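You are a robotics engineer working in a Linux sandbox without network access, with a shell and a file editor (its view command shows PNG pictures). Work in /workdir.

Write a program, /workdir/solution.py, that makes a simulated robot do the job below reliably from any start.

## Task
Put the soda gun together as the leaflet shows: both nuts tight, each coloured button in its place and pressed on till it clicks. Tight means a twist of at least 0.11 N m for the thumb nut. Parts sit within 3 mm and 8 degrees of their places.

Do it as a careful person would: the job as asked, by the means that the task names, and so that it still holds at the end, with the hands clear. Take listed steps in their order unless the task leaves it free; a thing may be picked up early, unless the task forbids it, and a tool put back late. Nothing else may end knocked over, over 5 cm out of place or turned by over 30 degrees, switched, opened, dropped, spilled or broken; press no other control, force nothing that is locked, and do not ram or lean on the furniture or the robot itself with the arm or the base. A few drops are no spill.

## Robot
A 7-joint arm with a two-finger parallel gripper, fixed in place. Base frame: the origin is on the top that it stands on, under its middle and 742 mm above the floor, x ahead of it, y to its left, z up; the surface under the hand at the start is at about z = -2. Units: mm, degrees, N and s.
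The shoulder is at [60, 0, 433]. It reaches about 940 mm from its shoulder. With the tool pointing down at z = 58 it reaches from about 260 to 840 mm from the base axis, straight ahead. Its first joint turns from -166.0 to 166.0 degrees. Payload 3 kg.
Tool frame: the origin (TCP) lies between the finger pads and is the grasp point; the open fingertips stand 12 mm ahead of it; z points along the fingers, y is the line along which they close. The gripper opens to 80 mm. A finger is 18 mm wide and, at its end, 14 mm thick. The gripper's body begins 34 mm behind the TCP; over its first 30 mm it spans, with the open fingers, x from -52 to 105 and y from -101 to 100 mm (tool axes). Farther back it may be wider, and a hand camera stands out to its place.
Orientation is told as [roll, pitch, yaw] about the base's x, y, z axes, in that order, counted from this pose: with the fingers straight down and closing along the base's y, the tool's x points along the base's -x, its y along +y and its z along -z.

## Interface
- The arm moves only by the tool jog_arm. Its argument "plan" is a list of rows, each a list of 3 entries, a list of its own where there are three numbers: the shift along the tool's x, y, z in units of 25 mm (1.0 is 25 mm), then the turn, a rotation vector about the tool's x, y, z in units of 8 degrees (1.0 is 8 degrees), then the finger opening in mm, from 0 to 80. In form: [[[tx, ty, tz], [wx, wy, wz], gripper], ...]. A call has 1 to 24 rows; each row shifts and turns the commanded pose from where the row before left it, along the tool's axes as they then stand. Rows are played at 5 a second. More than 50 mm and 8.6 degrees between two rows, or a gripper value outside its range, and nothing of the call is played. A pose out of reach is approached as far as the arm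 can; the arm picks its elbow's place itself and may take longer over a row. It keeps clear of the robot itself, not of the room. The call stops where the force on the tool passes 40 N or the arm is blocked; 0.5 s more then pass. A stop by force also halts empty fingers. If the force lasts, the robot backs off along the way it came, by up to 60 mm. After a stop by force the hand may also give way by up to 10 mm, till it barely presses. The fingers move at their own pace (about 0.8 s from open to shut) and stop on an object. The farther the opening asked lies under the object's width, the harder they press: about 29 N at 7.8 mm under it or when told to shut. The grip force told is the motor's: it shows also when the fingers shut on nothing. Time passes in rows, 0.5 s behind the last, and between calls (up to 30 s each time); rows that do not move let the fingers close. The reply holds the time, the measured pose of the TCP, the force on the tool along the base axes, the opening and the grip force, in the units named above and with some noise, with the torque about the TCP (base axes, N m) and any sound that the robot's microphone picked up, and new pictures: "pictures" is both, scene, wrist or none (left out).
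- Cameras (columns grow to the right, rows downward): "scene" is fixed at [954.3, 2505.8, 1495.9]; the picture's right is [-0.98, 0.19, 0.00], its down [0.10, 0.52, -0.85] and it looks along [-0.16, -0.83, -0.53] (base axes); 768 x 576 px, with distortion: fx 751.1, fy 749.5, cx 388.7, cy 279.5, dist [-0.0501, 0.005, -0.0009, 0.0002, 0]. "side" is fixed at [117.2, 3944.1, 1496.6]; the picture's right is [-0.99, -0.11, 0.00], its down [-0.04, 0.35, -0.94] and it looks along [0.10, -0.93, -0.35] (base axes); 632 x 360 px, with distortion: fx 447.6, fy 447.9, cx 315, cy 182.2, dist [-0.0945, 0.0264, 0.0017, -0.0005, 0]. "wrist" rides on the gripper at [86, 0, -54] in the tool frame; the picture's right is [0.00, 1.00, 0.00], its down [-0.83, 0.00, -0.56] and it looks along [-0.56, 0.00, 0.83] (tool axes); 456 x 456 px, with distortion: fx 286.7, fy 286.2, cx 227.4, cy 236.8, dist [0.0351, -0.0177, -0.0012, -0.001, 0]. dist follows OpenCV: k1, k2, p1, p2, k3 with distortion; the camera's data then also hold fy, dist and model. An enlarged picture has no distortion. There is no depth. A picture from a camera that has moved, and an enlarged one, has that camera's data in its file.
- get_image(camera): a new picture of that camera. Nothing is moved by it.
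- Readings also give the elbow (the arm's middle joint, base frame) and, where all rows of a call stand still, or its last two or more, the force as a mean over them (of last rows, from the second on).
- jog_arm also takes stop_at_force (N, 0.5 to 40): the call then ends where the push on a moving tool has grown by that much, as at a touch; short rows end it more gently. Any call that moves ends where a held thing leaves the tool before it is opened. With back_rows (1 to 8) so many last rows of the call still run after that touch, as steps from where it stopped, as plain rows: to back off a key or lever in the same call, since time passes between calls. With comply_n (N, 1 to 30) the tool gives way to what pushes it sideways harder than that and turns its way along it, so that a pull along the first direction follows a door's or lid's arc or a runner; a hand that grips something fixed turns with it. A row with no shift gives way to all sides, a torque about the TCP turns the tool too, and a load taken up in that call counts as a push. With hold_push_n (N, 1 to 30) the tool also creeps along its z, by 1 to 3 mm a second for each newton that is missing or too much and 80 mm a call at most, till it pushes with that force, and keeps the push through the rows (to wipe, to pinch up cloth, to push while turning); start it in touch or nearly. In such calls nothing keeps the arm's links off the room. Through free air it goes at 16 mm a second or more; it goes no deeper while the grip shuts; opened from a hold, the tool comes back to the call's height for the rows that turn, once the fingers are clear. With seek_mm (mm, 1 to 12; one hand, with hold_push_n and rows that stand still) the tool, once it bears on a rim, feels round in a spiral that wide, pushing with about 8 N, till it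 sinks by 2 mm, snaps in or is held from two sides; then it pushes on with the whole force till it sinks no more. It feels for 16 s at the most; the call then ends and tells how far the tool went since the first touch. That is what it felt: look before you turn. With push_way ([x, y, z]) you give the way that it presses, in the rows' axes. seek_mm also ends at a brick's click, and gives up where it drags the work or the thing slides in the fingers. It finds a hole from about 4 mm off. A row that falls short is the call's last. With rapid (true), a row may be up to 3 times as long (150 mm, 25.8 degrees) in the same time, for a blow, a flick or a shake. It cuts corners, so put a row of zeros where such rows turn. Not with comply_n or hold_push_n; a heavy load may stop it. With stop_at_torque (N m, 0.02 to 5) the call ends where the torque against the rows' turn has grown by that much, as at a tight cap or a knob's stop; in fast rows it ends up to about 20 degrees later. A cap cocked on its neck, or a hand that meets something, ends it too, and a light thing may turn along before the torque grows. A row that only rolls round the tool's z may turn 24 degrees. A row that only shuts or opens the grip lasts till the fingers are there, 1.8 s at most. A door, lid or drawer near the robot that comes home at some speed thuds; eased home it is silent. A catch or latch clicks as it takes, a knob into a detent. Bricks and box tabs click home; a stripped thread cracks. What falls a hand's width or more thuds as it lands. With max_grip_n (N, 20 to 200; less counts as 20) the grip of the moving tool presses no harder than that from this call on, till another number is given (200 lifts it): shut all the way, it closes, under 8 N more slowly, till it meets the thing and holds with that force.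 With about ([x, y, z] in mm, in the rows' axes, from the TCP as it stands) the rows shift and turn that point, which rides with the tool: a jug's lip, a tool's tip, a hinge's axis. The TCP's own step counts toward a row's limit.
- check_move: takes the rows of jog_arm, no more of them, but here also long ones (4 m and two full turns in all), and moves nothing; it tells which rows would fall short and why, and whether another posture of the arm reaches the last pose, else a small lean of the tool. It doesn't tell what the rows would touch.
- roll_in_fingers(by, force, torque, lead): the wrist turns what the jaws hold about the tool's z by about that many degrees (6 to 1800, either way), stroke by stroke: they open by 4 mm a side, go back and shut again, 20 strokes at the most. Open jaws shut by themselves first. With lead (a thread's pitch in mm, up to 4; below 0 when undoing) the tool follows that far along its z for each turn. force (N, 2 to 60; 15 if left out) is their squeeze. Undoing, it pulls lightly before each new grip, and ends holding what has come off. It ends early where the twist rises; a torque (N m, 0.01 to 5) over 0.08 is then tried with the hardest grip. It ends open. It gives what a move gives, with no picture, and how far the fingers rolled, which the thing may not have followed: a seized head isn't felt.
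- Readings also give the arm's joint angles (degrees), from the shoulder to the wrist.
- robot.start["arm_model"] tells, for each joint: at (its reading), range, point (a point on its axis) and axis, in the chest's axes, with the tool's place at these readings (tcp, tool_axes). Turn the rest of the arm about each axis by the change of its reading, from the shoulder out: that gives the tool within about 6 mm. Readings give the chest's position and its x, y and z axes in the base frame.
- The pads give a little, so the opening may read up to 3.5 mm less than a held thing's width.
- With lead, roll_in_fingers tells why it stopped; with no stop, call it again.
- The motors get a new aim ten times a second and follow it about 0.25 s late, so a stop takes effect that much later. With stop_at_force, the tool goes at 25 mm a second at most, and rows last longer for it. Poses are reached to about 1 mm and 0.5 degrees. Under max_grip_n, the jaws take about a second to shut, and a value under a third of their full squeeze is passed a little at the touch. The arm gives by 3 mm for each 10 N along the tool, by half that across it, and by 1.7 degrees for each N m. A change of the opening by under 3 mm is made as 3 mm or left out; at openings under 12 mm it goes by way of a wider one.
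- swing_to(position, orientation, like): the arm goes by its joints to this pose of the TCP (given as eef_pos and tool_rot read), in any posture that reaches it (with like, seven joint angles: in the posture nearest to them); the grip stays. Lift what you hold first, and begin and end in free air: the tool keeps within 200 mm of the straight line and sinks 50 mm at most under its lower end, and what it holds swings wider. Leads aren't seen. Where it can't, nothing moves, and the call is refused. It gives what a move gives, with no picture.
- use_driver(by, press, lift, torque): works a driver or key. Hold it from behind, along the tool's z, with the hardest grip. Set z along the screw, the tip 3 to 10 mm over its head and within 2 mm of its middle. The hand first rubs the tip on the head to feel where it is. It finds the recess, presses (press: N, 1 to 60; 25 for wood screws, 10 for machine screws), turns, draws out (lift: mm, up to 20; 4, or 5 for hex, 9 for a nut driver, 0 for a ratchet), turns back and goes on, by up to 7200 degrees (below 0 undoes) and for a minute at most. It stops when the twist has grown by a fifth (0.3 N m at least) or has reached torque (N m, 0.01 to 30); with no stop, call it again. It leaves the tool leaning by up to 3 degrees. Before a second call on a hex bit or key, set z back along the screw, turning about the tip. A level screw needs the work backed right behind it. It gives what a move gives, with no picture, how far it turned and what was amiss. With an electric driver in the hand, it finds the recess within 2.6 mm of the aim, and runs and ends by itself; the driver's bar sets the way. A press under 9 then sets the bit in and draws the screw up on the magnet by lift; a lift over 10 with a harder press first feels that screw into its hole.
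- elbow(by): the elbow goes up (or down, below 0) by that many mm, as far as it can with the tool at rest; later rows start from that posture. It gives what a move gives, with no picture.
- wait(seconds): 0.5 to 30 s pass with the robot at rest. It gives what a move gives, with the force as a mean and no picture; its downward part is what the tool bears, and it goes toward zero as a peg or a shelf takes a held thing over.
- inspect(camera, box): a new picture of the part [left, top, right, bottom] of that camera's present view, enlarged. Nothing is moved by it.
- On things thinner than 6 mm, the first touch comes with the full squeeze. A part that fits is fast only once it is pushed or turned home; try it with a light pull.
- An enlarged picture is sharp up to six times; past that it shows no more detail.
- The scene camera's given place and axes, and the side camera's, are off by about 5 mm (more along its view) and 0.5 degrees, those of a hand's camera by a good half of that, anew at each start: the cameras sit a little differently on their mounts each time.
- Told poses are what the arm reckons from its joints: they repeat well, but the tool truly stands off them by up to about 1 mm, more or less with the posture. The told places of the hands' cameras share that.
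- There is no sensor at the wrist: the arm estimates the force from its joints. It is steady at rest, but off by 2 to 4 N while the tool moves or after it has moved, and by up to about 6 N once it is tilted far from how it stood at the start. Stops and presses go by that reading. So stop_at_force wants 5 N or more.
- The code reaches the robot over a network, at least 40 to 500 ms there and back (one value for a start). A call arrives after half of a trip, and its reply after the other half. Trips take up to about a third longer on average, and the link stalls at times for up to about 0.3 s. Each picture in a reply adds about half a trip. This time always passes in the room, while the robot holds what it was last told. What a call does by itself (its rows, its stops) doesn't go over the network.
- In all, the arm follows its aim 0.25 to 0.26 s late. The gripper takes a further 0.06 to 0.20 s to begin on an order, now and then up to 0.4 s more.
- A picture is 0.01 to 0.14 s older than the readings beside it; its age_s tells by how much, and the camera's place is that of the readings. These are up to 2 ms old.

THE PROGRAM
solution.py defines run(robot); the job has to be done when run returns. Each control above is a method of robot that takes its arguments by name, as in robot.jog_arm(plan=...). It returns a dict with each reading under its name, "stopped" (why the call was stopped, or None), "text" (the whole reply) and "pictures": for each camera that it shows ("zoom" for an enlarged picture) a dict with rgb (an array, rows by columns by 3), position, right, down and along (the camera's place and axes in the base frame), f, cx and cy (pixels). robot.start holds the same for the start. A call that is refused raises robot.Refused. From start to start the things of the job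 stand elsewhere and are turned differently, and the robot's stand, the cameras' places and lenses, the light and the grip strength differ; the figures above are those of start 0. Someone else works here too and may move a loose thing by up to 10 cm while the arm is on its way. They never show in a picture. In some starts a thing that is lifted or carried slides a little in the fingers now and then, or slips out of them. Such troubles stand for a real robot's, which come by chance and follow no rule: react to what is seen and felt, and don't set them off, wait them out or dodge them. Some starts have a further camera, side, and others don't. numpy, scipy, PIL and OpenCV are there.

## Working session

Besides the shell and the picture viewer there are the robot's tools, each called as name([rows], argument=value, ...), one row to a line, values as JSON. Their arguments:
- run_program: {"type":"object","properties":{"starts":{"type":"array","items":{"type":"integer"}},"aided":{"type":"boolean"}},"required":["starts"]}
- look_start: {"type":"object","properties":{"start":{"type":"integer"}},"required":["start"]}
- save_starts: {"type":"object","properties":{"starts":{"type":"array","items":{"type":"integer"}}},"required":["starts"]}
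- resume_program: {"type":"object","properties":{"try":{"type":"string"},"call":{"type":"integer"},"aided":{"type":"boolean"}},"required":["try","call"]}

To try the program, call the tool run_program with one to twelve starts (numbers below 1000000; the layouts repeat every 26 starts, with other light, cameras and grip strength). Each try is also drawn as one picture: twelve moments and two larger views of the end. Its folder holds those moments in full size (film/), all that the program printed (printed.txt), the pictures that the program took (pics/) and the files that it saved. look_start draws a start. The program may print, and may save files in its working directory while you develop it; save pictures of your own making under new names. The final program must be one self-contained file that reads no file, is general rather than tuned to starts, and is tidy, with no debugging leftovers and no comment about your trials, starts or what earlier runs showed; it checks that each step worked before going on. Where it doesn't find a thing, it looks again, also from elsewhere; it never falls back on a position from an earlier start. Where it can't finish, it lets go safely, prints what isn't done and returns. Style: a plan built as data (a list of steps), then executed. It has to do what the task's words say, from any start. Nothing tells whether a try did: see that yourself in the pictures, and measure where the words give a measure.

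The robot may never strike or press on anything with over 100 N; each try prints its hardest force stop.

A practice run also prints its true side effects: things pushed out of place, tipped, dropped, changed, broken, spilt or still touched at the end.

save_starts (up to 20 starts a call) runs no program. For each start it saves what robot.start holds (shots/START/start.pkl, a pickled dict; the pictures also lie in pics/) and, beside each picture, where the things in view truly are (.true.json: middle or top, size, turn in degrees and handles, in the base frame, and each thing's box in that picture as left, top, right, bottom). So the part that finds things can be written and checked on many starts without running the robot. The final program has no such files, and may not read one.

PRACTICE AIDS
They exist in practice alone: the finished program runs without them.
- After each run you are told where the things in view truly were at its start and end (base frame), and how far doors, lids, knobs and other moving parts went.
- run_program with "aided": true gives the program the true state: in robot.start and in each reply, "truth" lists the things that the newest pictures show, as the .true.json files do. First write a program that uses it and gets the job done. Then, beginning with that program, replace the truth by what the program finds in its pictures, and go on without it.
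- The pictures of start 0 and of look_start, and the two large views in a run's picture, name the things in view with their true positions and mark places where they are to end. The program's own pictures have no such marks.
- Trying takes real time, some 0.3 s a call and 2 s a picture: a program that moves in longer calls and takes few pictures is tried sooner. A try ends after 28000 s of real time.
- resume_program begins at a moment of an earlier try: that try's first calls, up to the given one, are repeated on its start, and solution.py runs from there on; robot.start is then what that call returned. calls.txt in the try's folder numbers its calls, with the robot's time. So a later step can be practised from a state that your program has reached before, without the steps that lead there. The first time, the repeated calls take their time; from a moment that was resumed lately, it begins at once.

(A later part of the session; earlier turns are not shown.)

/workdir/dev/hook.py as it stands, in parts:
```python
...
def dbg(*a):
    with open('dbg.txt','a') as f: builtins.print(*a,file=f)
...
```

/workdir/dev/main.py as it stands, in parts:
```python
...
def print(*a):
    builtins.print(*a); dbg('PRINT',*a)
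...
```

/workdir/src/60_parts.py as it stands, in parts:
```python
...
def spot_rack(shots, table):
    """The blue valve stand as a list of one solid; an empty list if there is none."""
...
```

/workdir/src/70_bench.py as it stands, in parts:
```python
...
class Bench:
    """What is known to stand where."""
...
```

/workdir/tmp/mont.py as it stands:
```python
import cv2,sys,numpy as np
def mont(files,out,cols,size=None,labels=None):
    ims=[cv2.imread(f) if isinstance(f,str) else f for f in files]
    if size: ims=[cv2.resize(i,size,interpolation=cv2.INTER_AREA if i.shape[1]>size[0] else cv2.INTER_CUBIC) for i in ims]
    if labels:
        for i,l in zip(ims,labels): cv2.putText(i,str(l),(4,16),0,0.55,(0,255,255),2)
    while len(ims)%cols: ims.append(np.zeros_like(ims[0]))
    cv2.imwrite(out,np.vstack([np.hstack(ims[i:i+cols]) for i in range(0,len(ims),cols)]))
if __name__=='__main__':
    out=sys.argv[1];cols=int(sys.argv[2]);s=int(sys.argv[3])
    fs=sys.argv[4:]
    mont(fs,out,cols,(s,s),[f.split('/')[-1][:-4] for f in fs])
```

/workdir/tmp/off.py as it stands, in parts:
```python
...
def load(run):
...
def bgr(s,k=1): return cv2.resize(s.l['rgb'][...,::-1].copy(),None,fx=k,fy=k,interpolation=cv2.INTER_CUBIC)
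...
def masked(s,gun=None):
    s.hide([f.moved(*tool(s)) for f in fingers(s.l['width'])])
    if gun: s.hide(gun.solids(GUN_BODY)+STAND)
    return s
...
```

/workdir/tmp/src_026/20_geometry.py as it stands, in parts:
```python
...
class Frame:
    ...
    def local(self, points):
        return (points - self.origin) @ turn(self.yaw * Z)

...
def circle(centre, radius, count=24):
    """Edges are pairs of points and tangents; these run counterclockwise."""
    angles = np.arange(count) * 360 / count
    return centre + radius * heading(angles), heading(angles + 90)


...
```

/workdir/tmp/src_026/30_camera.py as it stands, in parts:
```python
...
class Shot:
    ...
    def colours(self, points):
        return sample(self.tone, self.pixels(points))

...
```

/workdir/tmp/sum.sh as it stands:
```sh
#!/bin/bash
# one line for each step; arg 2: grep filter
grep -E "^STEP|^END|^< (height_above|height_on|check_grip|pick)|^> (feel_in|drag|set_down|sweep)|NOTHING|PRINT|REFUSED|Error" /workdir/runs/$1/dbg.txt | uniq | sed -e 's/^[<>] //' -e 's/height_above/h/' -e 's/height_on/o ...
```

run_program(starts=[133,147,144,141,136,154,151,134,149,155], aided=true)

```text
start 133: the program ran to its end; ended at 1692 s after 759 calls; force stops 2, the hardest at 49 N; side effects: none; picture: runs/027_start133/film.png
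truly, at the start (base frame, mm): valve middle [399.0, 287.0, 17.0], turned 96.0 degrees; valve middle [229.0, 178.0, 17.0], turned -87.0 degrees; valve middle [413.0, 327.0, 17.0], turned -105.0 degrees; valve middle [294.0, 206.0, 20.0], turned -53.0 degrees; valve middle [82.0, 344.0, 17.0], turned 131.0 degrees; button plate middle [212.0, 304.0, 17.0], turned 5.0 degrees; thumb nut middle [560.0, 84.0, 9.0], turned -109.0 degrees; thumb nut middle [335.0, 312.0, 9.0], turned -146.0 degrees; red button middle [734.0, 188.0, 6.0], turned -148.0 degrees; yellow button middle [574.0, 342.0, 6.0], turned -79.0 degrees; white button middle [375.0, 43.0, 6.0], turned -171.0 degrees; orange button middle [729.0, 310.0, 6.0], turned -121.0 degrees; green button middle [479.0, 310.0, 6.0], turned -85.0 degrees; blue button middle [388.0, 1.0, 6.0], turned -110.0 degrees
truly, at the end (base frame, mm): button plate middle [361.0, 168.0, 72.0], turned -2.0 degrees; thumb nut middle [417.0, 167.0, 85.0], turned -91.0 degrees; thumb nut middle [305.0, 169.0, 85.0], turned -176.0 degrees; red button middle [334.0, 156.0, 86.0], turned 8.0 degrees; yellow button middle [335.0, 182.0, 86.0], turned -96.0 degrees; white button middle [361.0, 155.0, 86.0], turned -167.0 degrees; orange button middle [361.0, 181.0, 86.0], turned -118.0 degrees; green button middle [389.0, 155.0, 86.0], turned -170.0 degrees; blue button middle [389.0, 181.0, 86.0], turned 144.0 degrees; plate rest middle [212.0, 304.0, 6.0], turned 5.0 degrees; valve stand middle [131.0, 163.0, 6.0], turned -1.0 degrees; leaflet middle [365.0, 507.0, 139.0], turned 2.0 degrees
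The soda gun is put together.

start 147: the program ran to its end; ended at 1353 s after 889 calls; force stops 0; side effects: none; picture: runs/027_start147/film.png
truly, at the start (base frame, mm): valve middle [536.0, 552.0, 9.0], turned 21.0 degrees; valve middle [601.0, 206.0, 9.0], turned 143.0 degrees; valve middle [418.0, 238.0, 12.0], turned 0.0 degrees; valve middle [613.0, 152.0, 9.0], turned 6.0 degrees; valve middle [376.0, 401.0, 9.0], turned -50.0 degrees; valve middle [505.0, 221.0, 12.0], turned -89.0 degrees; button plate middle [733.0, 320.0, 8.0], turned -146.0 degrees; thumb nut middle [466.0, 418.0, 1.0], turned 146.0 degrees; thumb nut middle [407.0, 82.0, 1.0], turned -45.0 degrees; red button middle [384.0, -8.0, -2.0], turned -26.0 degrees; yellow button middle [469.0, 117.0, -2.0], turned 64.0 degrees; white button middle [523.0, 4.0, -2.0], turned -174.0 degrees; orange button middle [242.0, 322.0, -2.0], turned -166.0 degrees; green button middle [330.0, 123.0, -2.0], turned -31.0 degrees; blue button middle [437.0, 356.0, -2.0], turned 47.0 degrees; plate rest middle [733.0, 320.0, -2.0], turned -146.0 degrees
truly, at the end (base frame, mm): valve middle [558.0, 310.0, 61.0], turned -61.0 degrees; valve middle [538.0, 326.0, 61.0], turned -169.0 degrees; valve middle [521.0, 305.0, 61.0], turned 35.0 degrees; valve middle [523.0, 268.0, 61.0], turned 5.0 degrees; valve middle [540.0, 289.0, 61.0], turned -86.0 degrees; valve middle [503.0, 284.0, 61.0], turned 136.0 degrees; button plate middle [733.0, 320.0, 8.0], turned -146.0 degrees; thumb nut middle [466.0, 418.0, 1.0], turned 146.0 degrees; yellow button middle [469.0, 117.0, -2.0], turned 64.0 degrees; white button middle [523.0, 4.0, -2.0], turned -174.0 degrees; orange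 button middle [242.0, 322.0, -2.0], turned -166.0 degrees; green button middle [330.0, 123.0, -2.0], turned -31.0 degrees; blue button middle [437.0, 356.0, -2.0], turned 47.0 degrees; plate rest middle [733.0, 320.0, -2.0], turned -146.0 degrees; valve stand middle [670.0, 480.0, -2.0], turned -130.0 degrees; leaflet middle [755.0, -2.0, 126.0], turned -134.0 degrees
put on the button plate: the button plate was not found
put on the button plate: the button plate was not found
put on the button plate: the button plate was not found
put on the button plate: the button plate was not found
Not done: put on the button plate; put on thumb nut 1; run down thumb nut 1; tighten thumb nut 1; put on thumb nut 2; run down thumb nut 2; tighten thumb nut 2; put on the yellow button; press the yellow button home; put on the orange button; press the orange button home; put on the blue button; press the blue button home; put on the red button; press the red button home; put on the white button; press the white button home; put on the green button; press the green button home; take the hand away

start 144: the program ran to its end; ended at 1213 s after 569 calls; force stops 0; side effects: none; picture: runs/027_start144/film.png
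truly, at the start (base frame, mm): 
truly, at the end (base frame, mm): button plate middle [425.0, 270.0, 73.0], turned -175.0 degrees; yellow button middle [186.0, 110.0, 6.0], turned 93.0 degrees; plate rest middle [543.0, 166.0, 6.0], turned 174.0 degrees; leaflet middle [538.0, -73.0, 133.0], turned -174.0 degrees
put on the yellow button: a pose was out of reach
put on the yellow button: a pose was out of reach
put on the yellow button: a pose was out of reach
put on the yellow button: a pose was out of reach
Not done: put on the yellow button; press the yellow button home; put on the orange button; press the orange button home; put on the blue button; press the blue button home; put on the red button; press the red button home; put on the white button; press the white button home; put on the green button; press the green button home; take the hand away

start 141: the program ran to its end; ended at 1703 s after 842 calls; force stops 0; side effects: none; picture: runs/027_start141/film.png
truly, at the start (base frame, mm): valve middle [779.0, 345.0, 17.0], turned 65.0 degrees; valve middle [730.0, 353.0, 17.0], turned -172.0 degrees; valve middle [514.0, 2.0, 17.0], turned -28.0 degrees; valve middle [392.0, 288.0, 17.0], turned 167.0 degrees; valve middle [655.0, 261.0, 17.0], turned 74.0 degrees; valve middle [442.0, 289.0, 17.0], turned -25.0 degrees; button plate middle [679.0, 133.0, 17.0], turned -133.0 degrees; thumb nut middle [499.0, 48.0, 9.0], turned -60.0 degrees; thumb nut middle [289.0, 22.0, 9.0], turned -98.0 degrees; red button middle [425.0, 9.0, 6.0], turned 141.0 degrees; yellow button middle [208.0, 167.0, 6.0], turned -111.0 degrees; white button middle [219.0, -29.0, 6.0], turned 23.0 degrees; orange button middle [305.0, -111.0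, 6.0], turned -15.0 degrees; green button middle [319.0, -154.0, 6.0], turned 172.0 degrees; blue button middle [235.0, 61.0, 6.0], turned -31.0 degrees; leaflet middle [603.0, -158.0, 134.0], turned -135.0 degrees
truly, at the end (base frame, mm): 
put in valve 1: the held thing left the tool; the commanded pose is now the measured one
put in valve 1: the valve is no longer where it was
put on the button plate: the button plate had to be drawn clear first
put on the button plate: the button plate had to be drawn clear first
put on the button plate: the button plate had to be drawn clear first
The soda gun is put together.

start 136: the program ran to its end; ended at 1357 s after 692 calls; force stops 0; side effects: none; picture: runs/027_start136/film.png
truly, at the start (base frame, mm): valve middle [652.0, 455.0, 10.0], turned -176.0 degrees; valve middle [868.0, 174.0, 10.0], turned -105.0 degrees; valve middle [706.0, 221.0, 10.0], turned -61.0 degrees; valve middle [641.0, 310.0, 13.0], turned 75.0 degrees; valve middle [654.0, 381.0, 10.0], turned 34.0 degrees; valve middle [792.0, 138.0, 10.0], turned -120.0 degrees; button plate middle [682.0, 141.0, 8.0], turned -158.0 degrees; thumb nut middle [474.0, 461.0, 1.0], turned 110.0 degrees; thumb nut middle [567.0, 410.0, 1.0], turned 113.0 degrees; yellow button middle [543.0, 137.0, -2.0], turned 1.0 degrees; white button middle [387.0, 101.0, -2.0], turned 133.0 degrees; blue button middle [507.0, 157.0, -2.0], turned -35.0 degrees; leaflet middle [455.0, -67.0, 131.0], turned 179.0 degrees; plate rest middle [682.0, 141.0, -2.0], turned -158.0 degrees
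truly, at the end (base frame, mm): valve middle [604.0, 247.0, 62.0], turned -170.0 degrees; valve middle [550.0, 249.0, 62.0], turned 72.0 degrees; valve middle [578.0, 274.0, 62.0], turned -100.0 degrees; valve middle [551.0, 275.0, 62.0], turned -35.0 degrees; valve middle [577.0, 248.0, 62.0], turned 23.0 degrees; valve middle [605.0, 272.0, 62.0], turned -168.0 degrees; button plate middle [578.0, 261.0, 65.0], turned -2.0 degrees; thumb nut middle [633.0, 258.0, 77.0], turned 140.0 degrees; thumb nut middle [521.0, 263.0, 77.0], turned 101.0 degrees; red button middle [605.0, 272.0, 78.0], turned -119.0 degrees; yellow button middle [604.0, 247.0, 78.0], turned 94.0 degrees; white button middle [578.0, 274.0, 78.0], turned -125.0 degrees; orange button middle [577.0, 248.0, 78.0], turned -75.0 degrees; green button middle [551.0, 275.0, 78.0], turned -120.0 degrees; blue button middle [550.0, 249.0, 78.0], turned -144.0 degrees; leaflet middle [455.0, -67.0, 131.0], turned 179.0 degrees
put on the green button: no clear way was found
The soda gun is put together.

start 154: the program ran to its end; ended at 1822 s after 798 calls; force stops 0; side effects: none; picture: runs/027_start154/film.png
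truly, at the start (base frame, mm): valve middle [139.0, 332.0, 17.0], turned -44.0 degrees; valve middle [378.0, 199.0, 20.0], turned 76.0 degrees; valve middle [538.0, 452.0, 17.0], turned 101.0 degrees; valve middle [412.0, 70.0, 17.0], turned -13.0 degrees; valve middle [199.0, 315.0, 17.0], turned -54.0 degrees; valve middle [525.0, 201.0, 20.0], turned 71.0 degrees; button plate middle [325.0, 362.0, 15.0], turned 22.0 degrees; thumb nut middle [495.0, 320.0, 8.0], turned -133.0 degrees; thumb nut middle [833.0, 289.0, 8.0], turned -63.0 degrees; red button middle [683.0, 277.0, 5.0], turned 129.0 degrees; yellow button middle [792.0, 111.0, 5.0], turned -70.0 degrees; white button middle [732.0, 197.0, 5.0], turned -59.0 degrees; orange button middle [662.0, 179.0, 5.0], turned 120.0 degrees; green button middle [538.0, 354.0, 5.0], turned 133.0 degrees; blue button middle [505.0, 88.0, 5.0], turned 5.0 degrees
truly, at the end (base frame, mm): 
put on thumb nut 2: stopped in row 6: the held thing left the tool; the commanded pose is now the measured one
put on thumb nut 2: no clear way was found
put on the blue button: the button is no longer where it was
put on the green button: no clear way was found
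The soda gun is put together.

start 151: the program ran to its end; ended at 1628 s after 747 calls; force stops 0; side effects: none; picture: runs/027_start151/film.png
truly, at the start (base frame, mm): valve middle [865.0, 77.0, 10.0], turned -86.0 degrees; valve middle [564.0, 346.0, 10.0], turned 63.0 degrees; valve middle [723.0, 166.0, 10.0], turned 168.0 degrees; valve middle [567.0, 313.0, -2.0], turned -174.0 degrees; valve middle [623.0, 42.0, 10.0], turned 144.0 degrees; valve middle [672.0, 346.0, 10.0], turned 41.0 degrees; button plate middle [727.0, 80.0, 9.0], turned 156.0 degrees; thumb nut middle [402.0, 335.0, 2.0], turned 132.0 degrees; thumb nut middle [481.0, 396.0, 2.0], turned 34.0 degrees; red button middle [523.0, 121.0, -1.0], turned 97.0 degrees; yellow button middle [342.0, 153.0, -1.0], turned -13.0 degrees; white button middle [568.0, 55.0, -1.0], turned 5.0 degrees; orange button middle [482.0, 317.0, -1.0], turned -71.0 degrees; blue button middle [487.0, 44.0, -1.0], turned 159.0 degrees
truly, at the end (base frame, mm): 
put in valve 4: the valve is no longer where it was
tighten thumb nut 1: the nut is not tight yet
The soda gun is put together.

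start 134: the program ran to its end; ended at 1167 s after 723 calls; force stops 0; side effects: none; picture: runs/027_start134/film.png
truly, at the start (base frame, mm): 
truly, at the end (base frame, mm): valve middle [427.0, 234.0, 62.0], turned -160.0 degrees; valve middle [480.0, 240.0, 62.0], turned -121.0 degrees; valve middle [456.0, 212.0, 62.0], turned 136.0 degrees; valve middle [453.0, 237.0, 62.0], turned 114.0 degrees; valve middle [430.0, 208.0, 62.0], turned 112.0 degrees; valve middle [483.0, 215.0, 62.0], turned 2.0 degrees; button plate middle [305.0, 331.0, 8.0], turned -5.0 degrees; thumb nut middle [297.0, 62.0, 1.0], turned -71.0 degrees; thumb nut middle [793.0, 231.0, 1.0], turned 40.0 degrees; red button middle [798.0, 337.0, -2.0], turned -124.0 degrees; yellow button middle [534.0, 378.0, -2.0], turned 78.0 degrees; white button middle [727.0, 92.0, -2.0], turned 102.0 degrees; orange button middle [518.0, 54.0, -2.0], turned -49.0 degrees; green button middle [552.0, 99.0, -2.0], turned -9.0 degrees; blue button middle [514.0, 322.0, -2.0], turned 132.0 degrees; plate rest middle [305.0, 333.0, -2.0], turned -5.0 degrees
put on the button plate: stopped in row 6: the held thing left the tool; the commanded pose is now the measured one
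put on the button plate: the button plate was not found
put on the button plate: the button plate was not found
put on the button plate: the button plate was not found
Not done: put on the button plate; put on thumb nut 1; run down thumb nut 1; tighten thumb nut 1; put on thumb nut 2; run down thumb nut 2; tighten thumb nut 2; put on the yellow button; press the yellow button home; put on the orange button; press the orange button home; put on the blue button; press the blue button home; put on the red button; press the red button home; put on the white button; press the white button home; put on the green button; press the green button home; take the hand away

start 149: the program ran to its end; ended at 1441 s after 679 calls; force stops 0; side effects: none; picture: runs/027_start149/film.png
truly, at the start (base frame, mm): valve middle [191.0, 698.0, 11.0], turned -54.0 degrees; valve middle [182.0, 462.0, 14.0], turned 31.0 degrees; valve middle [405.0, 380.0, 11.0], turned 121.0 degrees; valve middle [387.0, 449.0, 11.0], turned -90.0 degrees; valve middle [349.0, 490.0, 11.0], turned 155.0 degrees; button plate middle [389.0, 615.0, 10.0], turned -65.0 degrees; thumb nut middle [438.0, 324.0, 2.0], turned -160.0 degrees; thumb nut middle [259.0, 235.0, 2.0], turned -88.0 degrees; yellow button middle [165.0, 263.0, -1.0], turned 151.0 degrees; green button middle [433.0, 159.0, -1.0], turned 81.0 degrees; blue button middle [298.0, 162.0, -1.0], turned -92.0 degrees; valve stand middle [270.0, 702.0, 0.0], turned -96.0 degrees
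truly, at the end (base frame, mm): valve middle [248.0, 501.0, 63.0], turned -2.0 degrees; button plate middle [258.0, 472.0, 66.0], turned -96.0 degrees; thumb nut middle [263.0, 528.0, 78.0], turned -142.0 degrees; thumb nut middle [253.0, 417.0, 78.0], turned -118.0 degrees; red button middle [248.0, 501.0, 79.0], turned 159.0 degrees; yellow button middle [274.0, 498.0, 79.0], turned -89.0 degrees; white button middle [245.0, 474.0, 79.0], turned -76.0 degrees; orange button middle [271.0, 471.0, 79.0], turned 166.0 degrees; green button middle [243.0, 447.0, 79.0], turned -170.0 degrees; blue button middle [269.0, 444.0, 79.0], turned -103.0 degrees; plate rest middle [389.0, 615.0, 0.0], turned -65.0 degrees; leaflet middle [624.0, 515.0, 131.0], turned -96.0 degrees; valve stand middle [270.0, 702.0, 0.0], turned -96.0 degrees
The soda gun is put together.

start 155: the program ran to its end; ended at 1419 s after 732 calls; force stops 0; side effects: none; picture: runs/027_start155/film.png
truly, at the start (base frame, mm): valve middle [648.0, 418.0, 10.0], turned -144.0 degrees; valve middle [479.0, 283.0, 10.0], turned -84.0 degrees; valve middle [492.0, 29.0, 10.0], turned -3.0 degrees; valve middle [712.0, 82.0, 10.0], turned 145.0 degrees; valve middle [492.0, 362.0, 10.0], turned 10.0 degrees; valve middle [483.0, 166.0, 13.0], turned -18.0 degrees; button plate middle [651.0, 147.0, 9.0], turned -130.0 degrees; thumb nut middle [770.0, 142.0, 1.0], turned -153.0 degrees; red button middle [560.0, 7.0, -2.0], turned -70.0 degrees; yellow button middle [244.0, 20.0, -2.0], turned 75.0 degrees; green button middle [264.0, -31.0, -2.0], turned -22.0 degrees; blue button middle [474.0, -37.0, -2.0], turned -58.0 degrees
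truly, at the end (base frame, mm): valve middle [502.0, 154.0, 62.0], turned -92.0 degrees; valve middle [482.0, 136.0, 62.0], turned -142.0 degrees; valve middle [500.0, 117.0, 62.0], turned 178.0 degrees; valve middle [462.0, 118.0, 62.0], turned 36.0 degrees; button plate middle [491.0, 126.0, 65.0], turned -137.0 degrees; thumb nut middle [449.0, 89.0, 77.0], turned -124.0 degrees; thumb nut middle [531.0, 165.0, 77.0], turned 130.0 degrees; red button middle [502.0, 154.0, 79.0], turned -78.0 degrees; yellow button middle [519.0, 135.0, 79.0], turned 154.0 degrees; white button middle [482.0, 136.0, 79.0], turned -99.0 degrees; orange button middle [500.0, 117.0, 79.0], turned 121.0 degrees; green button middle [462.0, 118.0, 79.0], turned 11.0 degrees; blue button middle [480.0, 99.0, 79.0], turned 140.0 degrees; plate rest middle [651.0, 147.0, -1.0], turned -130.0 degrees; leaflet middle [769.0, -101.0, 124.0], turned -126.0 degrees; valve stand middle [652.0, 290.0, -1.0], turned -137.0 degrees
put on the green button: no clear way was found
The soda gun is put together.
```

```bash
cd /workdir && cat > tmp/seg.sh <<'E'
#!/bin/bash
# seg.sh RUN "step" [lines] [width]: log of a step
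awk "/^STEP /{if(p) exit} /^STEP .*$2/{p=1} p{print}" /workdir/runs/$1/dbg.txt | sed -e "s/{'position[^}]*}//" -e 's/ Tz [-0-9.]*//' -e "s/{'stop_at_force': \([0-9.]*\)}/S\1/" -e 's/,//g' -e 's/  */ /g' -e 's/the force on the tool changed by as much as was asked/FORCE/' | grep -vE " wait |refine" | head -${3:-60} | cut -c1-${4:-200}
E
chmod +x tmp/seg.sh; grep -B7 -A3 -E "passed|40 N|blocked" runs/027_start133/dbg.txt | sed -e "s/{'position[^}]*}//" | cut -c1-420 | head -30; grep -E "^[<>] (examine|sweep)" runs/027_start147/dbg.txt | grep -A1 -E "examine button plate" | cut -c1-150 | head; tmp/seg.sh 027_start144 "yellow" 22 420
```

```text
   #606 pic 120 height_on
< height_on 2.5 s0.66
STEP press the yellow button home call 606 real 1310
   #607 1448.4 jog2 g0  [334.6, 182.5, 148.3] [-0.1, -0.5, 43.5] F [1.1, 0.8, -0.5] Tz -0.01 w 0.0 22.4 q [34, 9, 0, 167, 1, 3, -10]
   #608 1449.3 swing_to  [334.9, 181.6, 155.0] [0.1, 0.2, 43.5] F [-1.1, -2.4, -1.2] Tz 0.07 w 0.0 21.9 q [34, 7, 0, 167, 1, 6, -10]
   #609 1450.6 jog3 g0  [334.7, 181.9, 124.4] [0.1, 0.2, 43.5] F [-0.1, -0.1, -1.8] Tz 0.21 w 0.0 21.6 q [33, 15, 0, 165, 1, 0, -11]
   #610 1452.3 jog5 g0 {'stop_at_force': 12} [335.3, 181.6, 110.3] [0.1, 0.2, 43.5] F [-1.6, -0.1, -4.0] Tz 0.21 w 0.0 21.2 q [33, 18, 0, 164, 1, -2, -11]
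   #611 1455.2 jog22 g0 {'stop_at_force': 33.0} [334.6, 181.8, 104.7] [0.1, 0.3, 43.5] F [-1.2, 1.1, -0.9] Tz 0.02 w 0.0 0.1 q [33, 20, 0, 163, 1, -3, -11] heard: snap stops so far: 1, the hardest at 44 N stopped in row 11: the force on the tool passed its limit at 44 N (the readings are from after the stop); the commanded pose is now the measured one
   #612 1457.1 jog6 g0  [334.5, 182.0, 155.0] [0.1, 0.3, 43.5] F [-2.0, 0.1, -1.0] Tz 0.09 w 0.0 0.1 q [34, 7, 0, 167, 1, 6, -10] stops so far: 1, the hardest at 44 N
> height_on  
   #613 1458.3 wait {'seconds': 0.5} [334.8, 182.2, 154.9] [0.1, 0.3, 43.5] F [-2.0, 0.1, -1.0] Tz 0.09 w 0.0 0.0 q [34, 7, 0, 167, 1, 6, -10] stops so far: 1, the hardest at 44 N
--
   #718 pic 136 height_on
< height_on 1.4 s0.62
STEP press the white button home call 718 real 1447
   #719 1629.9 jog2 g0  [361.7, 154.7, 149.3] [0.1, -0.8, 133.8] F [-1.7, -0.5, -1.3] Tz 0.1 w 0.0 22.8 q [20, 9, 5, 165, -2, 5, -105] stops so far: 1, the hardest at 44 N
   #720 1631.0 swing_to  [361.1, 155.8, 155.8] [0.0, -0.1, 133.8] F [-1.6, -0.8, -4.2] Tz 0.1 w 0.0 23.2 q [27, 7, 0, 165, 0, 6, -106] stops so far: 1, the hardest at 44 N
   #721 1632.3 jog3 g0  [361.1, 155.1, 124.6] [0.1, -0.1, 133.8] F [-2.0, 1.5, 0.2] Tz 0.08 w 0.0 23.2 q [26, 15, 0, 163, 0, 0, -106] stops so far: 1, the hardest at 44 N
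   #722 1634.2 jog5 g0 {'stop_at_force': 12} [361.6, 155.2, 110.2] [0.0, -0.1, 133.8] F [-1.4, -1.3, -0.7] Tz 0.04 w 0.0 22.6 q [27, 19, 0, 162, 0, -2, -106] stops so far: 1, the hardest at 44 N
   #723 1637.1 jog22 g0 {'stop_at_force': 33.0} [362.1, 154.9, 104.6] [0.1, -0.1, 133.8] F [-2.2, -0.2, 0.4] Tz -0.13 w 0.1 0.7 q [26, 20, 0, 162, 0, -2, -106] heard: snap stops so far: 2, the hardest at 49 N stopped in row 11: the force on the tool passed its limit at 49 N (the readings are from after the stop); the commanded pose is now the measured one
   #724 1639.0 jog6 g0  [361.4, 155.0, 155.3] [0.0, -0.1, 133.8] F [-1.2, 2.4, -2.0] Tz 0.05 w 0.0 0.1 q [25, 8, 1, 165, -1, 6, -105] stops so far: 2, the hardest at 49 N
> height_on  
   #725 1640.2 wait {'seconds': 0.5} [361.5, 154.9, 155.0] [0.0, -0.1, 133.8] F [-1.2, 2.4, -2.0] Tz 0.05 w 0.0 0.1 q [25, 8, 1, 165, -1, 6, -105] stops so far: 2, the hardest at 49 N
STEP put on the yellow button call 493 real 1032
> pick button+1 [-249.7 -141.4 -63.5] s0.58
 #494 1079.1 jog2 g80 [368.3 265.5 146.9] [0.1 0.1 -31.1] F [0.4 -1.8 0.4] w 80.1 0.0 q [68 17 -21 152 29 13 50]
 #495 1083.4 swing_to [368.0 265.6 200.0] [0.1 0.0 -31.1] F [0.3 -1.3 -0.4] w 80.1 0.1 q [78 6 -35 154 11 20 63]
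 #496 1085.3 swing_to [318.4 196.4 112.3] [-5.7 1.5 -99.7] F [0.4 -0.8 0.8] w 80.1 0.1 q [52 18 -5 158 58 8 89]
 #497 1087.5 swing_to [187.4 110.2 72.0] [0.0 -14.8 -169.9] F [0.2 -1.6 0.9] w 80.1 0.0 q [22 33 26 159 115 -5 101]
> look_again button+1 [-249.7 -141.4 -63.5] s0.58
 #499 pic 102 look_again
< look_again button+1 [-249.6 -141.4 -63.5] s0.69
 #500 1090.2 jog2 g34 [187.1 109.8 71.6] [-0.1 -14.9 -169.8] F [-0.1 -1.1 0.5] w 34.0 0.0 q [22 33 25 159 115 -5 101]
 #501 1091.8 jog2 g34 S12 [187.3 110.3 46.5] [-0.1 -14.9 -169.8] F [0.3 -1.9 0.3] w 34.0 0.1 q [32 37 15 155 122 0 94] out of reach approached as far as the arm can: row 1 (row 1: the arm would meet the robot's body; short by 5.0 mm and 0.0 degrees)
 #502 1092.9 jog2 g34 [187.4 110.2 46.7] [-0.1 -14.9 -169.8] F [0.2 -1.6 0.3] w 34.0 0.0 q [32 37 15 155 122 0 94]
PRINT put on the yellow button: a pose was out of reach
> recover
 #503 1093.9 jog2 g34 [187.3 110.2 46.6] [-0.1 -14.9 -169.8] F [0.1 -1.7 0.2] w 34.0 0.1 q [32 37 15 155 122 0 94]
 #504 1094.7 jog4 g34 [187.3 110.2 46.6] [-0.1 -14.9 -169.8] F [0.2 -1.7 0.2] w 34.0 0.2 q [32 37 15 155 122 0 94] out of reach approached as far as the arm can: row 1 (row 1: the arm would meet the robot's body; short by 5.0 mm and 0.0 degrees)
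> recover
 #505 1095.7 jog2 g34 [187.3 110.2 46.6] [-0.1 -14.9 -169.8] F [0.1 -1.8 0.3] w 34.0 0.0 q [32 37 15 155 122 0 94]
 #506 1097.2 jog4 g34 [187.5 110.2 71.8] [-0.1 -14.8 -169.8] F [0.2 -1.9 1.2] w 34.0 0.0 q [21 34 25 157 124 -7 90]
> examine button+1 [-249.6 -141.4 -60. ] s1.00
 #507 1098.6 jog2 g80 [187.6 110.3 71.6] [-0.1 -14.9 -169.8] F [0.4 -2.0 1.0] w 79.7 0.0 q [21 34 25 157 124 -7 90]
 #508 1107.2 swing_to [212.0 102.9 95.7] [0.2 -10.1 164.9] F [-0.2 -2.2 1.0] w 79.7 0.1 q [12 27 25 157 138 -5 92]
```

```bash
cd /workdir && grep -h " check " runs/0[01]*/dbg.txt | cut -c1-330 | awk 'NR%9==1' | head -5; cat > tmp/t.py <<'E'
exec(open('/workdir/tmp/off.py').read())
ims=[];lab=[]
for run in sorted(glob.glob('/workdir/runs/027*')+glob.glob('/workdir/runs/026*')):
    S,ex,gun=load(run); table=Bench(gun).table
    W=[masked(s,gun) for s in [s for s in S if s.tag in('map_furniture')][-3:]]
    R=spot_rack(W,table)
    print(run[-8:],[(table.local(r.middle)[:2].round().tolist(),r.half[:2].round().tolist(),np.median([s.colours(circle(r.middle+7*Z,10)[0]) for s in W[1:]],(0,1)).round().tolist()) for r in R])
    if '147' in run: ims+=[bgr(s) for s in W]
mont(ims,'tmp/a.png',3,(300,300),['']*3)
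E
python3 tmp/t.py
```

```text
   #22 check every row is in reach
   #50 check every row is in reach
   #79 check every row is in reach
   #107 check every row is in reach
   #134 check every row is in reach
_start10 [([228.0, 12.0], [46.0, 69.0], [63.0, 95.0, 133.0])]
_start15 [([228.0, 10.0], [68.0, 44.0], [86.0, 115.0, 147.0])]
_start17 [([228.0, 12.0], [45.0, 68.0], [79.0, 119.0, 157.0])]
_start23 [([228.0, 10.0], [67.0, 45.0], [69.0, 93.0, 124.0])]
6_start3 [([220.0, 12.0], [47.0, 63.0], [58.0, 91.0, 134.0])]
6_start7 [([228.0, 8.0], [45.0, 67.0], [82.0, 109.0, 131.0])]
start133 [([228.0, 16.0], [73.0, 60.0], [41.0, 74.0, 124.0])]
start134 [([228.0, 10.0], [45.0, 69.0], [79.0, 113.0, 149.0])]
start136 [([226.0, 12.0], [46.0, 71.0], [76.0, 120.0, 172.0])]
start141 [([228.0, 12.0], [46.0, 71.0], [72.0, 136.0, 189.0])]
start144 [([226.0, 10.0], [45.0, 69.0], [110.0, 146.0, 185.0])]
start147 [([228.0, 12.0], [46.0, 69.0], [68.0, 94.0, 128.0]), ([156.0, -146.0], [25.0, 60.0], [124.0, 145.0, 169.0])]
start149 [([228.0, 12.0], [44.0, 68.0], [86.0, 119.0, 156.0])]
start151 [([224.0, 14.0], [47.0, 70.0], [86.0, 133.0, 205.0])]
start154 [([228.0, 12.0], [45.0, 68.0], [61.0, 89.0, 120.0])]
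start155 [([228.0, 8.0], [45.0, 67.0], [86.0, 121.0, 147.0])]
```

```bash
cd /workdir && tmp/seg.sh 027_start141 "button plate" 200 170 | grep -vE "swing_to|pic" | head -60; tmp/seg.sh 027_start136 "green" 16 170
```

```text
STEP put on the button plate call 443 real 742
 #444 714.6 jog2 g80 [429.5 157.6 137.7] [-0.2 -0.7 -0.2] F [0.3 2.0 0.2] w 79.6 0.0 q [23 17 0 154 -2 8 25]
> drag button plate+1 [ 130.9 -180.5 -52.2] s0.77
 #445 717.1 jog2 g0 [429.5 157.6 137.6] [-0.2 -0.7 -0.2] F [0.3 2.0 0.4] w 0.0 20.7 q [23 17 0 154 -2 8 25]
 #447 722.2 jog2 g0 S12 [678.9 132.8 35.8] [0.0 0.1 -19.9] F [0.8 0.8 1.0] w 0.0 21.5 q [12 53 0 100 1 25 31]
 #448 725.4 jog17 g0 S5 [678.5 132.7 31.9] [0.0 0.1 -19.9] F [-0.7 1.0 0.8] w 0.0 21.0 q [12 54 0 100 1 25 31] stopped in row 12: FORCE; the commanded pose now lies on th
 #449 727.2 jog6 g0 S20 [665.5 140.6 32.0] [0.0 -0.1 -19.9] F [1.1 -0.6 5.7] w 0.0 20.7 q [13 53 0 102 1 23 32]
 #450 729.1 jog6 g0 [664.2 140.4 86.0] [0.0 0.1 -19.9] F [-0.3 3.0 -1.3] w 0.0 21.1 q [13 45 0 107 1 27 32]
PRINT put on the button plate: the button plate had to be drawn clear first
> recover
 #451 730.2 jog2 g0 [664.5 140.5 86.0] [0.0 0.0 -19.9] F [-0.2 2.9 -1.2] w 0.0 21.2 q [13 45 0 107 1 27 32]
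> examine button plate+1 [ 128.8 -172.7 -60. ] s1.00
 #452 732.1 jog2 g80 [664.5 140.5 85.9] [0.0 0.0 -19.9] F [-0.2 2.9 -1.2] w 80.0 0.1 q [13 45 0 107 1 27 32]
< examine button plate+1 [ 129.6 -169.4 -52.4] s0.73 [176. 192. 204.]
> drag button plate+1 [ 129.6 -169.4 -52.4] s0.73
 #459 742.5 jog2 g0 [671.7 114.7 158.7] [-0.1 9.8 90.2] F [0.3 1.5 -0.6] w 0.0 20.7 q [10 36 2 108 -17 38 -64]
 #463 750.7 jog2 g0 S12 [669.8 139.2 36.3] [0.0 0.0 169.8] F [0.2 1.4 -0.9] w 0.0 20.4 q [12 52 0 102 -1 24 -156]
 #464 753.8 jog17 g0 S5 [669.8 139.2 32.1] [0.0 0.0 169.8] F [-0.1 3.4 -0.1] w 0.0 20.5 q [12 53 0 101 -1 24 -156] stopped in row 12: FORCE; the commanded pose now lies o
 #465 755.6 jog6 g0 S20 [656.8 147.6 32.0] [0.0 0.1 169.9] F [1.3 1.0 4.4] w 0.0 20.7 q [13 52 0 104 -1 22 -154]
 #466 757.5 jog6 g0 [655.9 147.1 86.7] [0.0 0.0 169.8] F [-0.3 0.6 -0.8] w 0.0 20.3 q [12 44 1 108 -2 26 -154]
PRINT put on the button plate: the button plate had to be drawn clear first
> recover
 #467 758.6 jog2 g0 [655.9 147.3 86.4] [0.0 0.0 169.8] F [-0.5 0.4 -0.7] w 0.0 20.3 q [12 44 1 108 -2 26 -154]
> examine button plate+1 [ 127.5 -161.7 -60. ] s1.00
 #468 760.5 jog2 g80 [655.9 147.3 86.4] [0.0 0.0 169.8] F [-0.4 0.4 -0.8] w 80.0 0.0 q [12 44 1 108 -2 26 -154]
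< examine button plate+1 [ 128.9 -161.7 -52.3] s0.83 [187. 196. 202.]
> drag button plate+1 [ 128.9 -161.7 -52.3] s0.83
 #477 773.8 jog2 g0 [629.2 109.9 152.2] [-0.2 0.2 44.9] F [1.1 0.9 0.4] w 0.0 21.2 q [11 31 0 119 0 28 -34]
 #480 779.5 jog2 g0 S12 [663.4 145.0 36.0] [0.0 0.1 90.0] F [0.8 0.6 0.3] w 0.0 21.3 q [12 52 0 103 -1 24 -75]
 #481 782.5 jog17 g0 S5 [663.9 145.0 32.0] [0.0 0.1 90.0] F [-0.1 1.7 0.7] w 0.0 20.7 q [12 53 0 103 -2 24 -75] stopped in row 12: FORCE; the commanded pose now lies on t
 #482 784.4 jog6 g0 S20 [656.3 157.7 32.0] [0.0 0.1 89.9] F [-0.1 0.0 3.2] w 0.0 21.2 q [13 52 0 104 -2 23 -73]
 #483 786.3 jog6 g0 [656.0 158.5 86.8] [0.0 0.1 90.0] F [0.5 -0.3 -1.6] w 0.0 21.8 q [13 44 1 108 -2 26 -73]
PRINT put on the button plate: the button plate had to be drawn clear first
> recover
 #484 787.4 jog2 g0 [656.3 158.5 86.8] [0.0 0.1 90.0] F [0.3 -0.3 -1.5] w 0.0 21.3 q [13 44 1 108 -2 27 -73]
> examine button plate+1 [ 130.9 -154. -60. ] s1.00
 #485 789.3 jog2 g80 [656.3 158.5 86.7] [0.0 0.1 90.0] F [0.4 -0.4 -1.4] w 79.8 0.0 q [13 44 1 108 -2 27 -73]
< examine button plate+1 [ 130.8 -152.9 -52.3] s0.80 [182. 206. 222.]
> look_again button plate+1 [ 130.8 -152.9 -52.3] s0.80
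< look_again button plate+1 [ 131.2 -153.3 -52.3] s0.77
 #495 803.2 jog2 g70 [675.1 169.3 85.6] [-0.2 37.9 46.1] F [1.3 -0.2 -0.9] w 69.7 0.1 q [21 68 -1 59 -14 86 -20]
 #496 806.0 jog2 g70 S12 [675.8 169.8 33.4] [-0.2 37.9 46.1] F [1.4 1.4 -0.4] w 69.7 0.2 q [21 77 -1 50 -14 86 -20]
 #497 807.3 jog3 g70 S12 [676.0 169.6 30.9] [-0.2 37.9 46.1] F [1.1 1.1 -1.2] w 69.7 0.0 q [21 78 -1 50 -14 86 -20]
 #498 809.1 jog2 g0 [676.1 169.5 30.9] [-0.2 37.9 46.2] F [1.1 1.0 -0.5] w 51.5 26.7 q [21 78 -1 50 -14 86 -20]
 #499 811.0 jog6 g0 [676.2 169.1 85.3] [0.1 38.2 46.4] F [1.0 -0.6 -2.4] w 51.5 27.1 q [21 69 -1 58 -14 87 -21]
> check_grip
< check_grip held [10.9 -0.4 25.8] lean 38
 #503 816.8 jog4 g0 [475.6 185.8 110.3] [-0.2 37.9 44.6] F [0.8 -1.0 0.2] w 51.5 26.9 q [32 37 -4 115 -8 63 -10]
 #504 817.9 jog2 g0 [475.5 185.6 107.8] [0.1 38.3 44.8] F [0.6 -0.1 -0.2] w 51.5 26.6 q [31 38 -4 114 -8 64 -10]
 #505 822.6 jog20 g0 S7.0 [475.6 185.4 86.0] [0.0 38.3 44.7] F [0.0 -0.8 2.9] w 51.5 26.8 q [31 41 -4 113 -8 62 -10]
> height_above 
< height_above 0.2
> height_above 
< height_above 0.2
 #506 823.9 jog2 g68 [475.5 185.6 85.0] [0.0 38.3 45.3] F [0.1 -0.7 1.4] w 67.4 0.1 q [31 41 -4 113 -9 62 -10]
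 #507 825.8 jog6 g68 [475.2 185.4 142.3] [0.0 38.3 45.3] F [1.8 0.5 -1.4] w 67.4 0.1 q [31 33 -3 116 -9 67 -10]
> height_on 
 #510 828.6 jog2 g80 [475.3 185.4 142.0] [0.0 38.3 45.3] F [1.6 0.6 -1.3] w 79.6 0.0 q [31 33 -3 116 -9 67 -10]
< height_on -0.9 s0.41
STEP put on the green button call 634 real 1240
> pick button+1 [-290.5 -127.5 -63.7] s0.56
 #635 1277.8 jog2 g80 [577.8 273.1 146.8] [0.0 -0.1 42.3] F [0.4 -0.2 -0.5] w 80.2 0.0 q [26 33 1 118 -1 28 -13]
 #636 1280.0 swing_to [281.5 146.3 111.9] [-0.1 14.7 40.0] F [0.0 1.6 0.8] w 80.2 0.1 q [36 14 -2 166 -4 13 -2]
 #637 1281.2 swing_to [282.0 146.2 63.5] [0.0 15.0 40.0] F [0.2 0.2 0.8] w 80.2 0.2 q [36 26 -2 162 -4 5 -1]
> look_again button+1 [-290.5 -127.5 -63.7] s0.56
 #639 pic 123 look_again
< look_again button+1 [-290.2 -127.5 -63.7] s0.53
 #640 1283.9 jog2 g34 [282.0 146.2 63.8] [0.0 15.0 40.0] F [0.3 0.2 0.8] w 33.8 0.0 q [36 26 -2 162 -4 5 -1]
 #641 1286.6 jog2 g34 S12 [282.0 146.3 11.4] [0.0 15.0 40.0] F [0.8 -0.4 0.4] w 33.8 0.1 q [36 39 -2 157 -4 -1 -1]
 #642 1287.6 jog2 g34 S12 [282.2 146.6 8.9] [0.0 15.0 40.0] F [0.9 -2.1 2.1] w 33.8 0.1 q [36 39 -2 156 -4 -1 -1]
 #643 1288.8 jog2 g0 [282.2 146.6 8.9] [0.0 15.0 40.0] F [1.0 -2.0 2.2] w 14.8 37.5 q [36 39 -2 156 -4 -1 -1]
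 #644 1290.6 jog6 g0 [282.4 146.7 63.5] [0.0 15.0 40.0] F [0.3 2.1 -1.7] w 14.8 37.0 q [36 26 -2 162 -4 5 -1]
< pick held [-2.3 0. 10.5] lean 15
PRINT put on the green button: no clear way was found
> recover
```

```bash
cd /workdir && for s in 133 141 136 154 151 149 155 144; do echo -n "$s "; grep -m1 "jog2 g0" runs/027_start$s/dbg.txt | sed -e 's/.* w [0-9.]* //' -e 's/ q.*//' | tr '\n' ' '; grep "roll_in" runs/027_start$s/dbg.txt | sed -e "s/.*'by': \([0-9]*\).*rolled: \([0-9]*\).0 strokes: \([0-9]*\)/\1:\2\/\3/" -e 's/ stopped: the twist at the wrist rose to the torque asked for/*/' -e 's/900://' | tr '\n' ' '; echo; done; tmp/sum.sh 027_start154 "nut 2|blue" 700; for s in 133 141 136 154 151 149 155 144 134 147; do tmp/sum.sh 027_start$s "feel" 330 | grep . ; done
```

```text
133 29.8 900/7 900/7 620/8 284/9* 360:300/6* 900/6 900/7 361/5* 360:22/2* 
141 27.4 900/6 900/6 544/9* 360:18/2* 900/7 900/7 345/5* 360:1/2* 
136 36.7 900/6 900/7 351/5* 360:2/2* 900/7 900/7 514/8* 360:16/2* 
154 33.5 900/6 900/6 540/8 450/8* 360:2/2* 900/7 900/7 468/9* 360:2/2* 
151 37.2 900/7 900/7 889/9 337/10 358/5* 360:360/3 360:2/2* 900/7 900/7 360/5* 360:21/2* 
149 37.0 900/7 900/7 349/5* 360:64/3* 900/7 900/7 345/5* 360:154/6* 
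155 42.1 900/6 900/6 341/4* 360:2/2* 900/7 900/7 369/5* 360:13/2* 
144 41.0 900/7 900/7 415/7* 360:2/2* 900/7 900/7 355/5* 360:2/2* 
 thumb nut 2 #433;PRINT thumb nut 2: stopped in row 6: held thing left tool; commanded pose is now measured one;examine NOTHING;sweep ;pk [-3.9 0. 6.8] -135;PRINT thumb nut 2: no clear way was found;cg [-4.2 -0.3 6.5] -134;set_down;pk [-1.9 0. 9.8] 62;cg [-1.9 0.3 9.4] 63;h 5.6;on 4.8 s0.51;
 run down thumb nut 2 #529;on 4.8 s0.50;on 3.4 s0.49;on 1.7 s0.55;on -0.0 s0.43;
 tighten thumb nut 2 #555;
 blue button #634;PRINT blue button: button is no longer where it was;examine NOTHING;sweep ;pk [0.3 0. 8.2] -0;cg [ 0.2 -0.1 8.2] -1;h 1.7;on 2.5 s0.67;
 press blue button home #676;on -0.0 s0.58;

 valve 1 #44;sweep ;examine NOTHING;pk [-0.1 0. 14.6] 0;PRINT valve 1: held thing left tool; commanded pose is now measured one;examine NOTHING;sweep ;PRINT valve 1: valve is no longer where it was;examine NOTHING;sweep ;pk [-5.6 0. 14.9] 62;cg [-7.5 -0. 17.1] 52;h 15.7;feel_in;h 3.8;on 0.0 s0.71;
 valve 1 #40;sweep ;pk [-0.1 0. 14.2] 0;cg [ 0.1 -0.2 13.9] 1;h 17.3;feel_in;h 0.4;on 0.0 s0.69;
 valve 3 #271;pk [-0.1 0. 13.8] 0;cg [ 0.3 -0.4 13.8] 0;h 16.3;feel_in;h -0.4;on 0.4 s0.64;
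 valve 4 #292;PRINT valve 4: valve is no longer where it was;pk [ 2.9 0. 20.5] -38;cg [ 5.3 0.5 18.1] -31;h 18.1;feel_in;h 10.1;on -0.0 s0.70;
 valve 6 #354;pk [ 0.6 0. 13.7] 0;cg [ 0.8 -0.2 13.6] 1;h 16.8;feel_in;h 0.1;on -0.9 s0.67;
 valve 3 #284;pk [-0.2 0. 14.1] 0;cg [ 0.4 0.2 14. ] 1;h 17.9;feel_in;h 1.6;on -0.0 s0.66;
```

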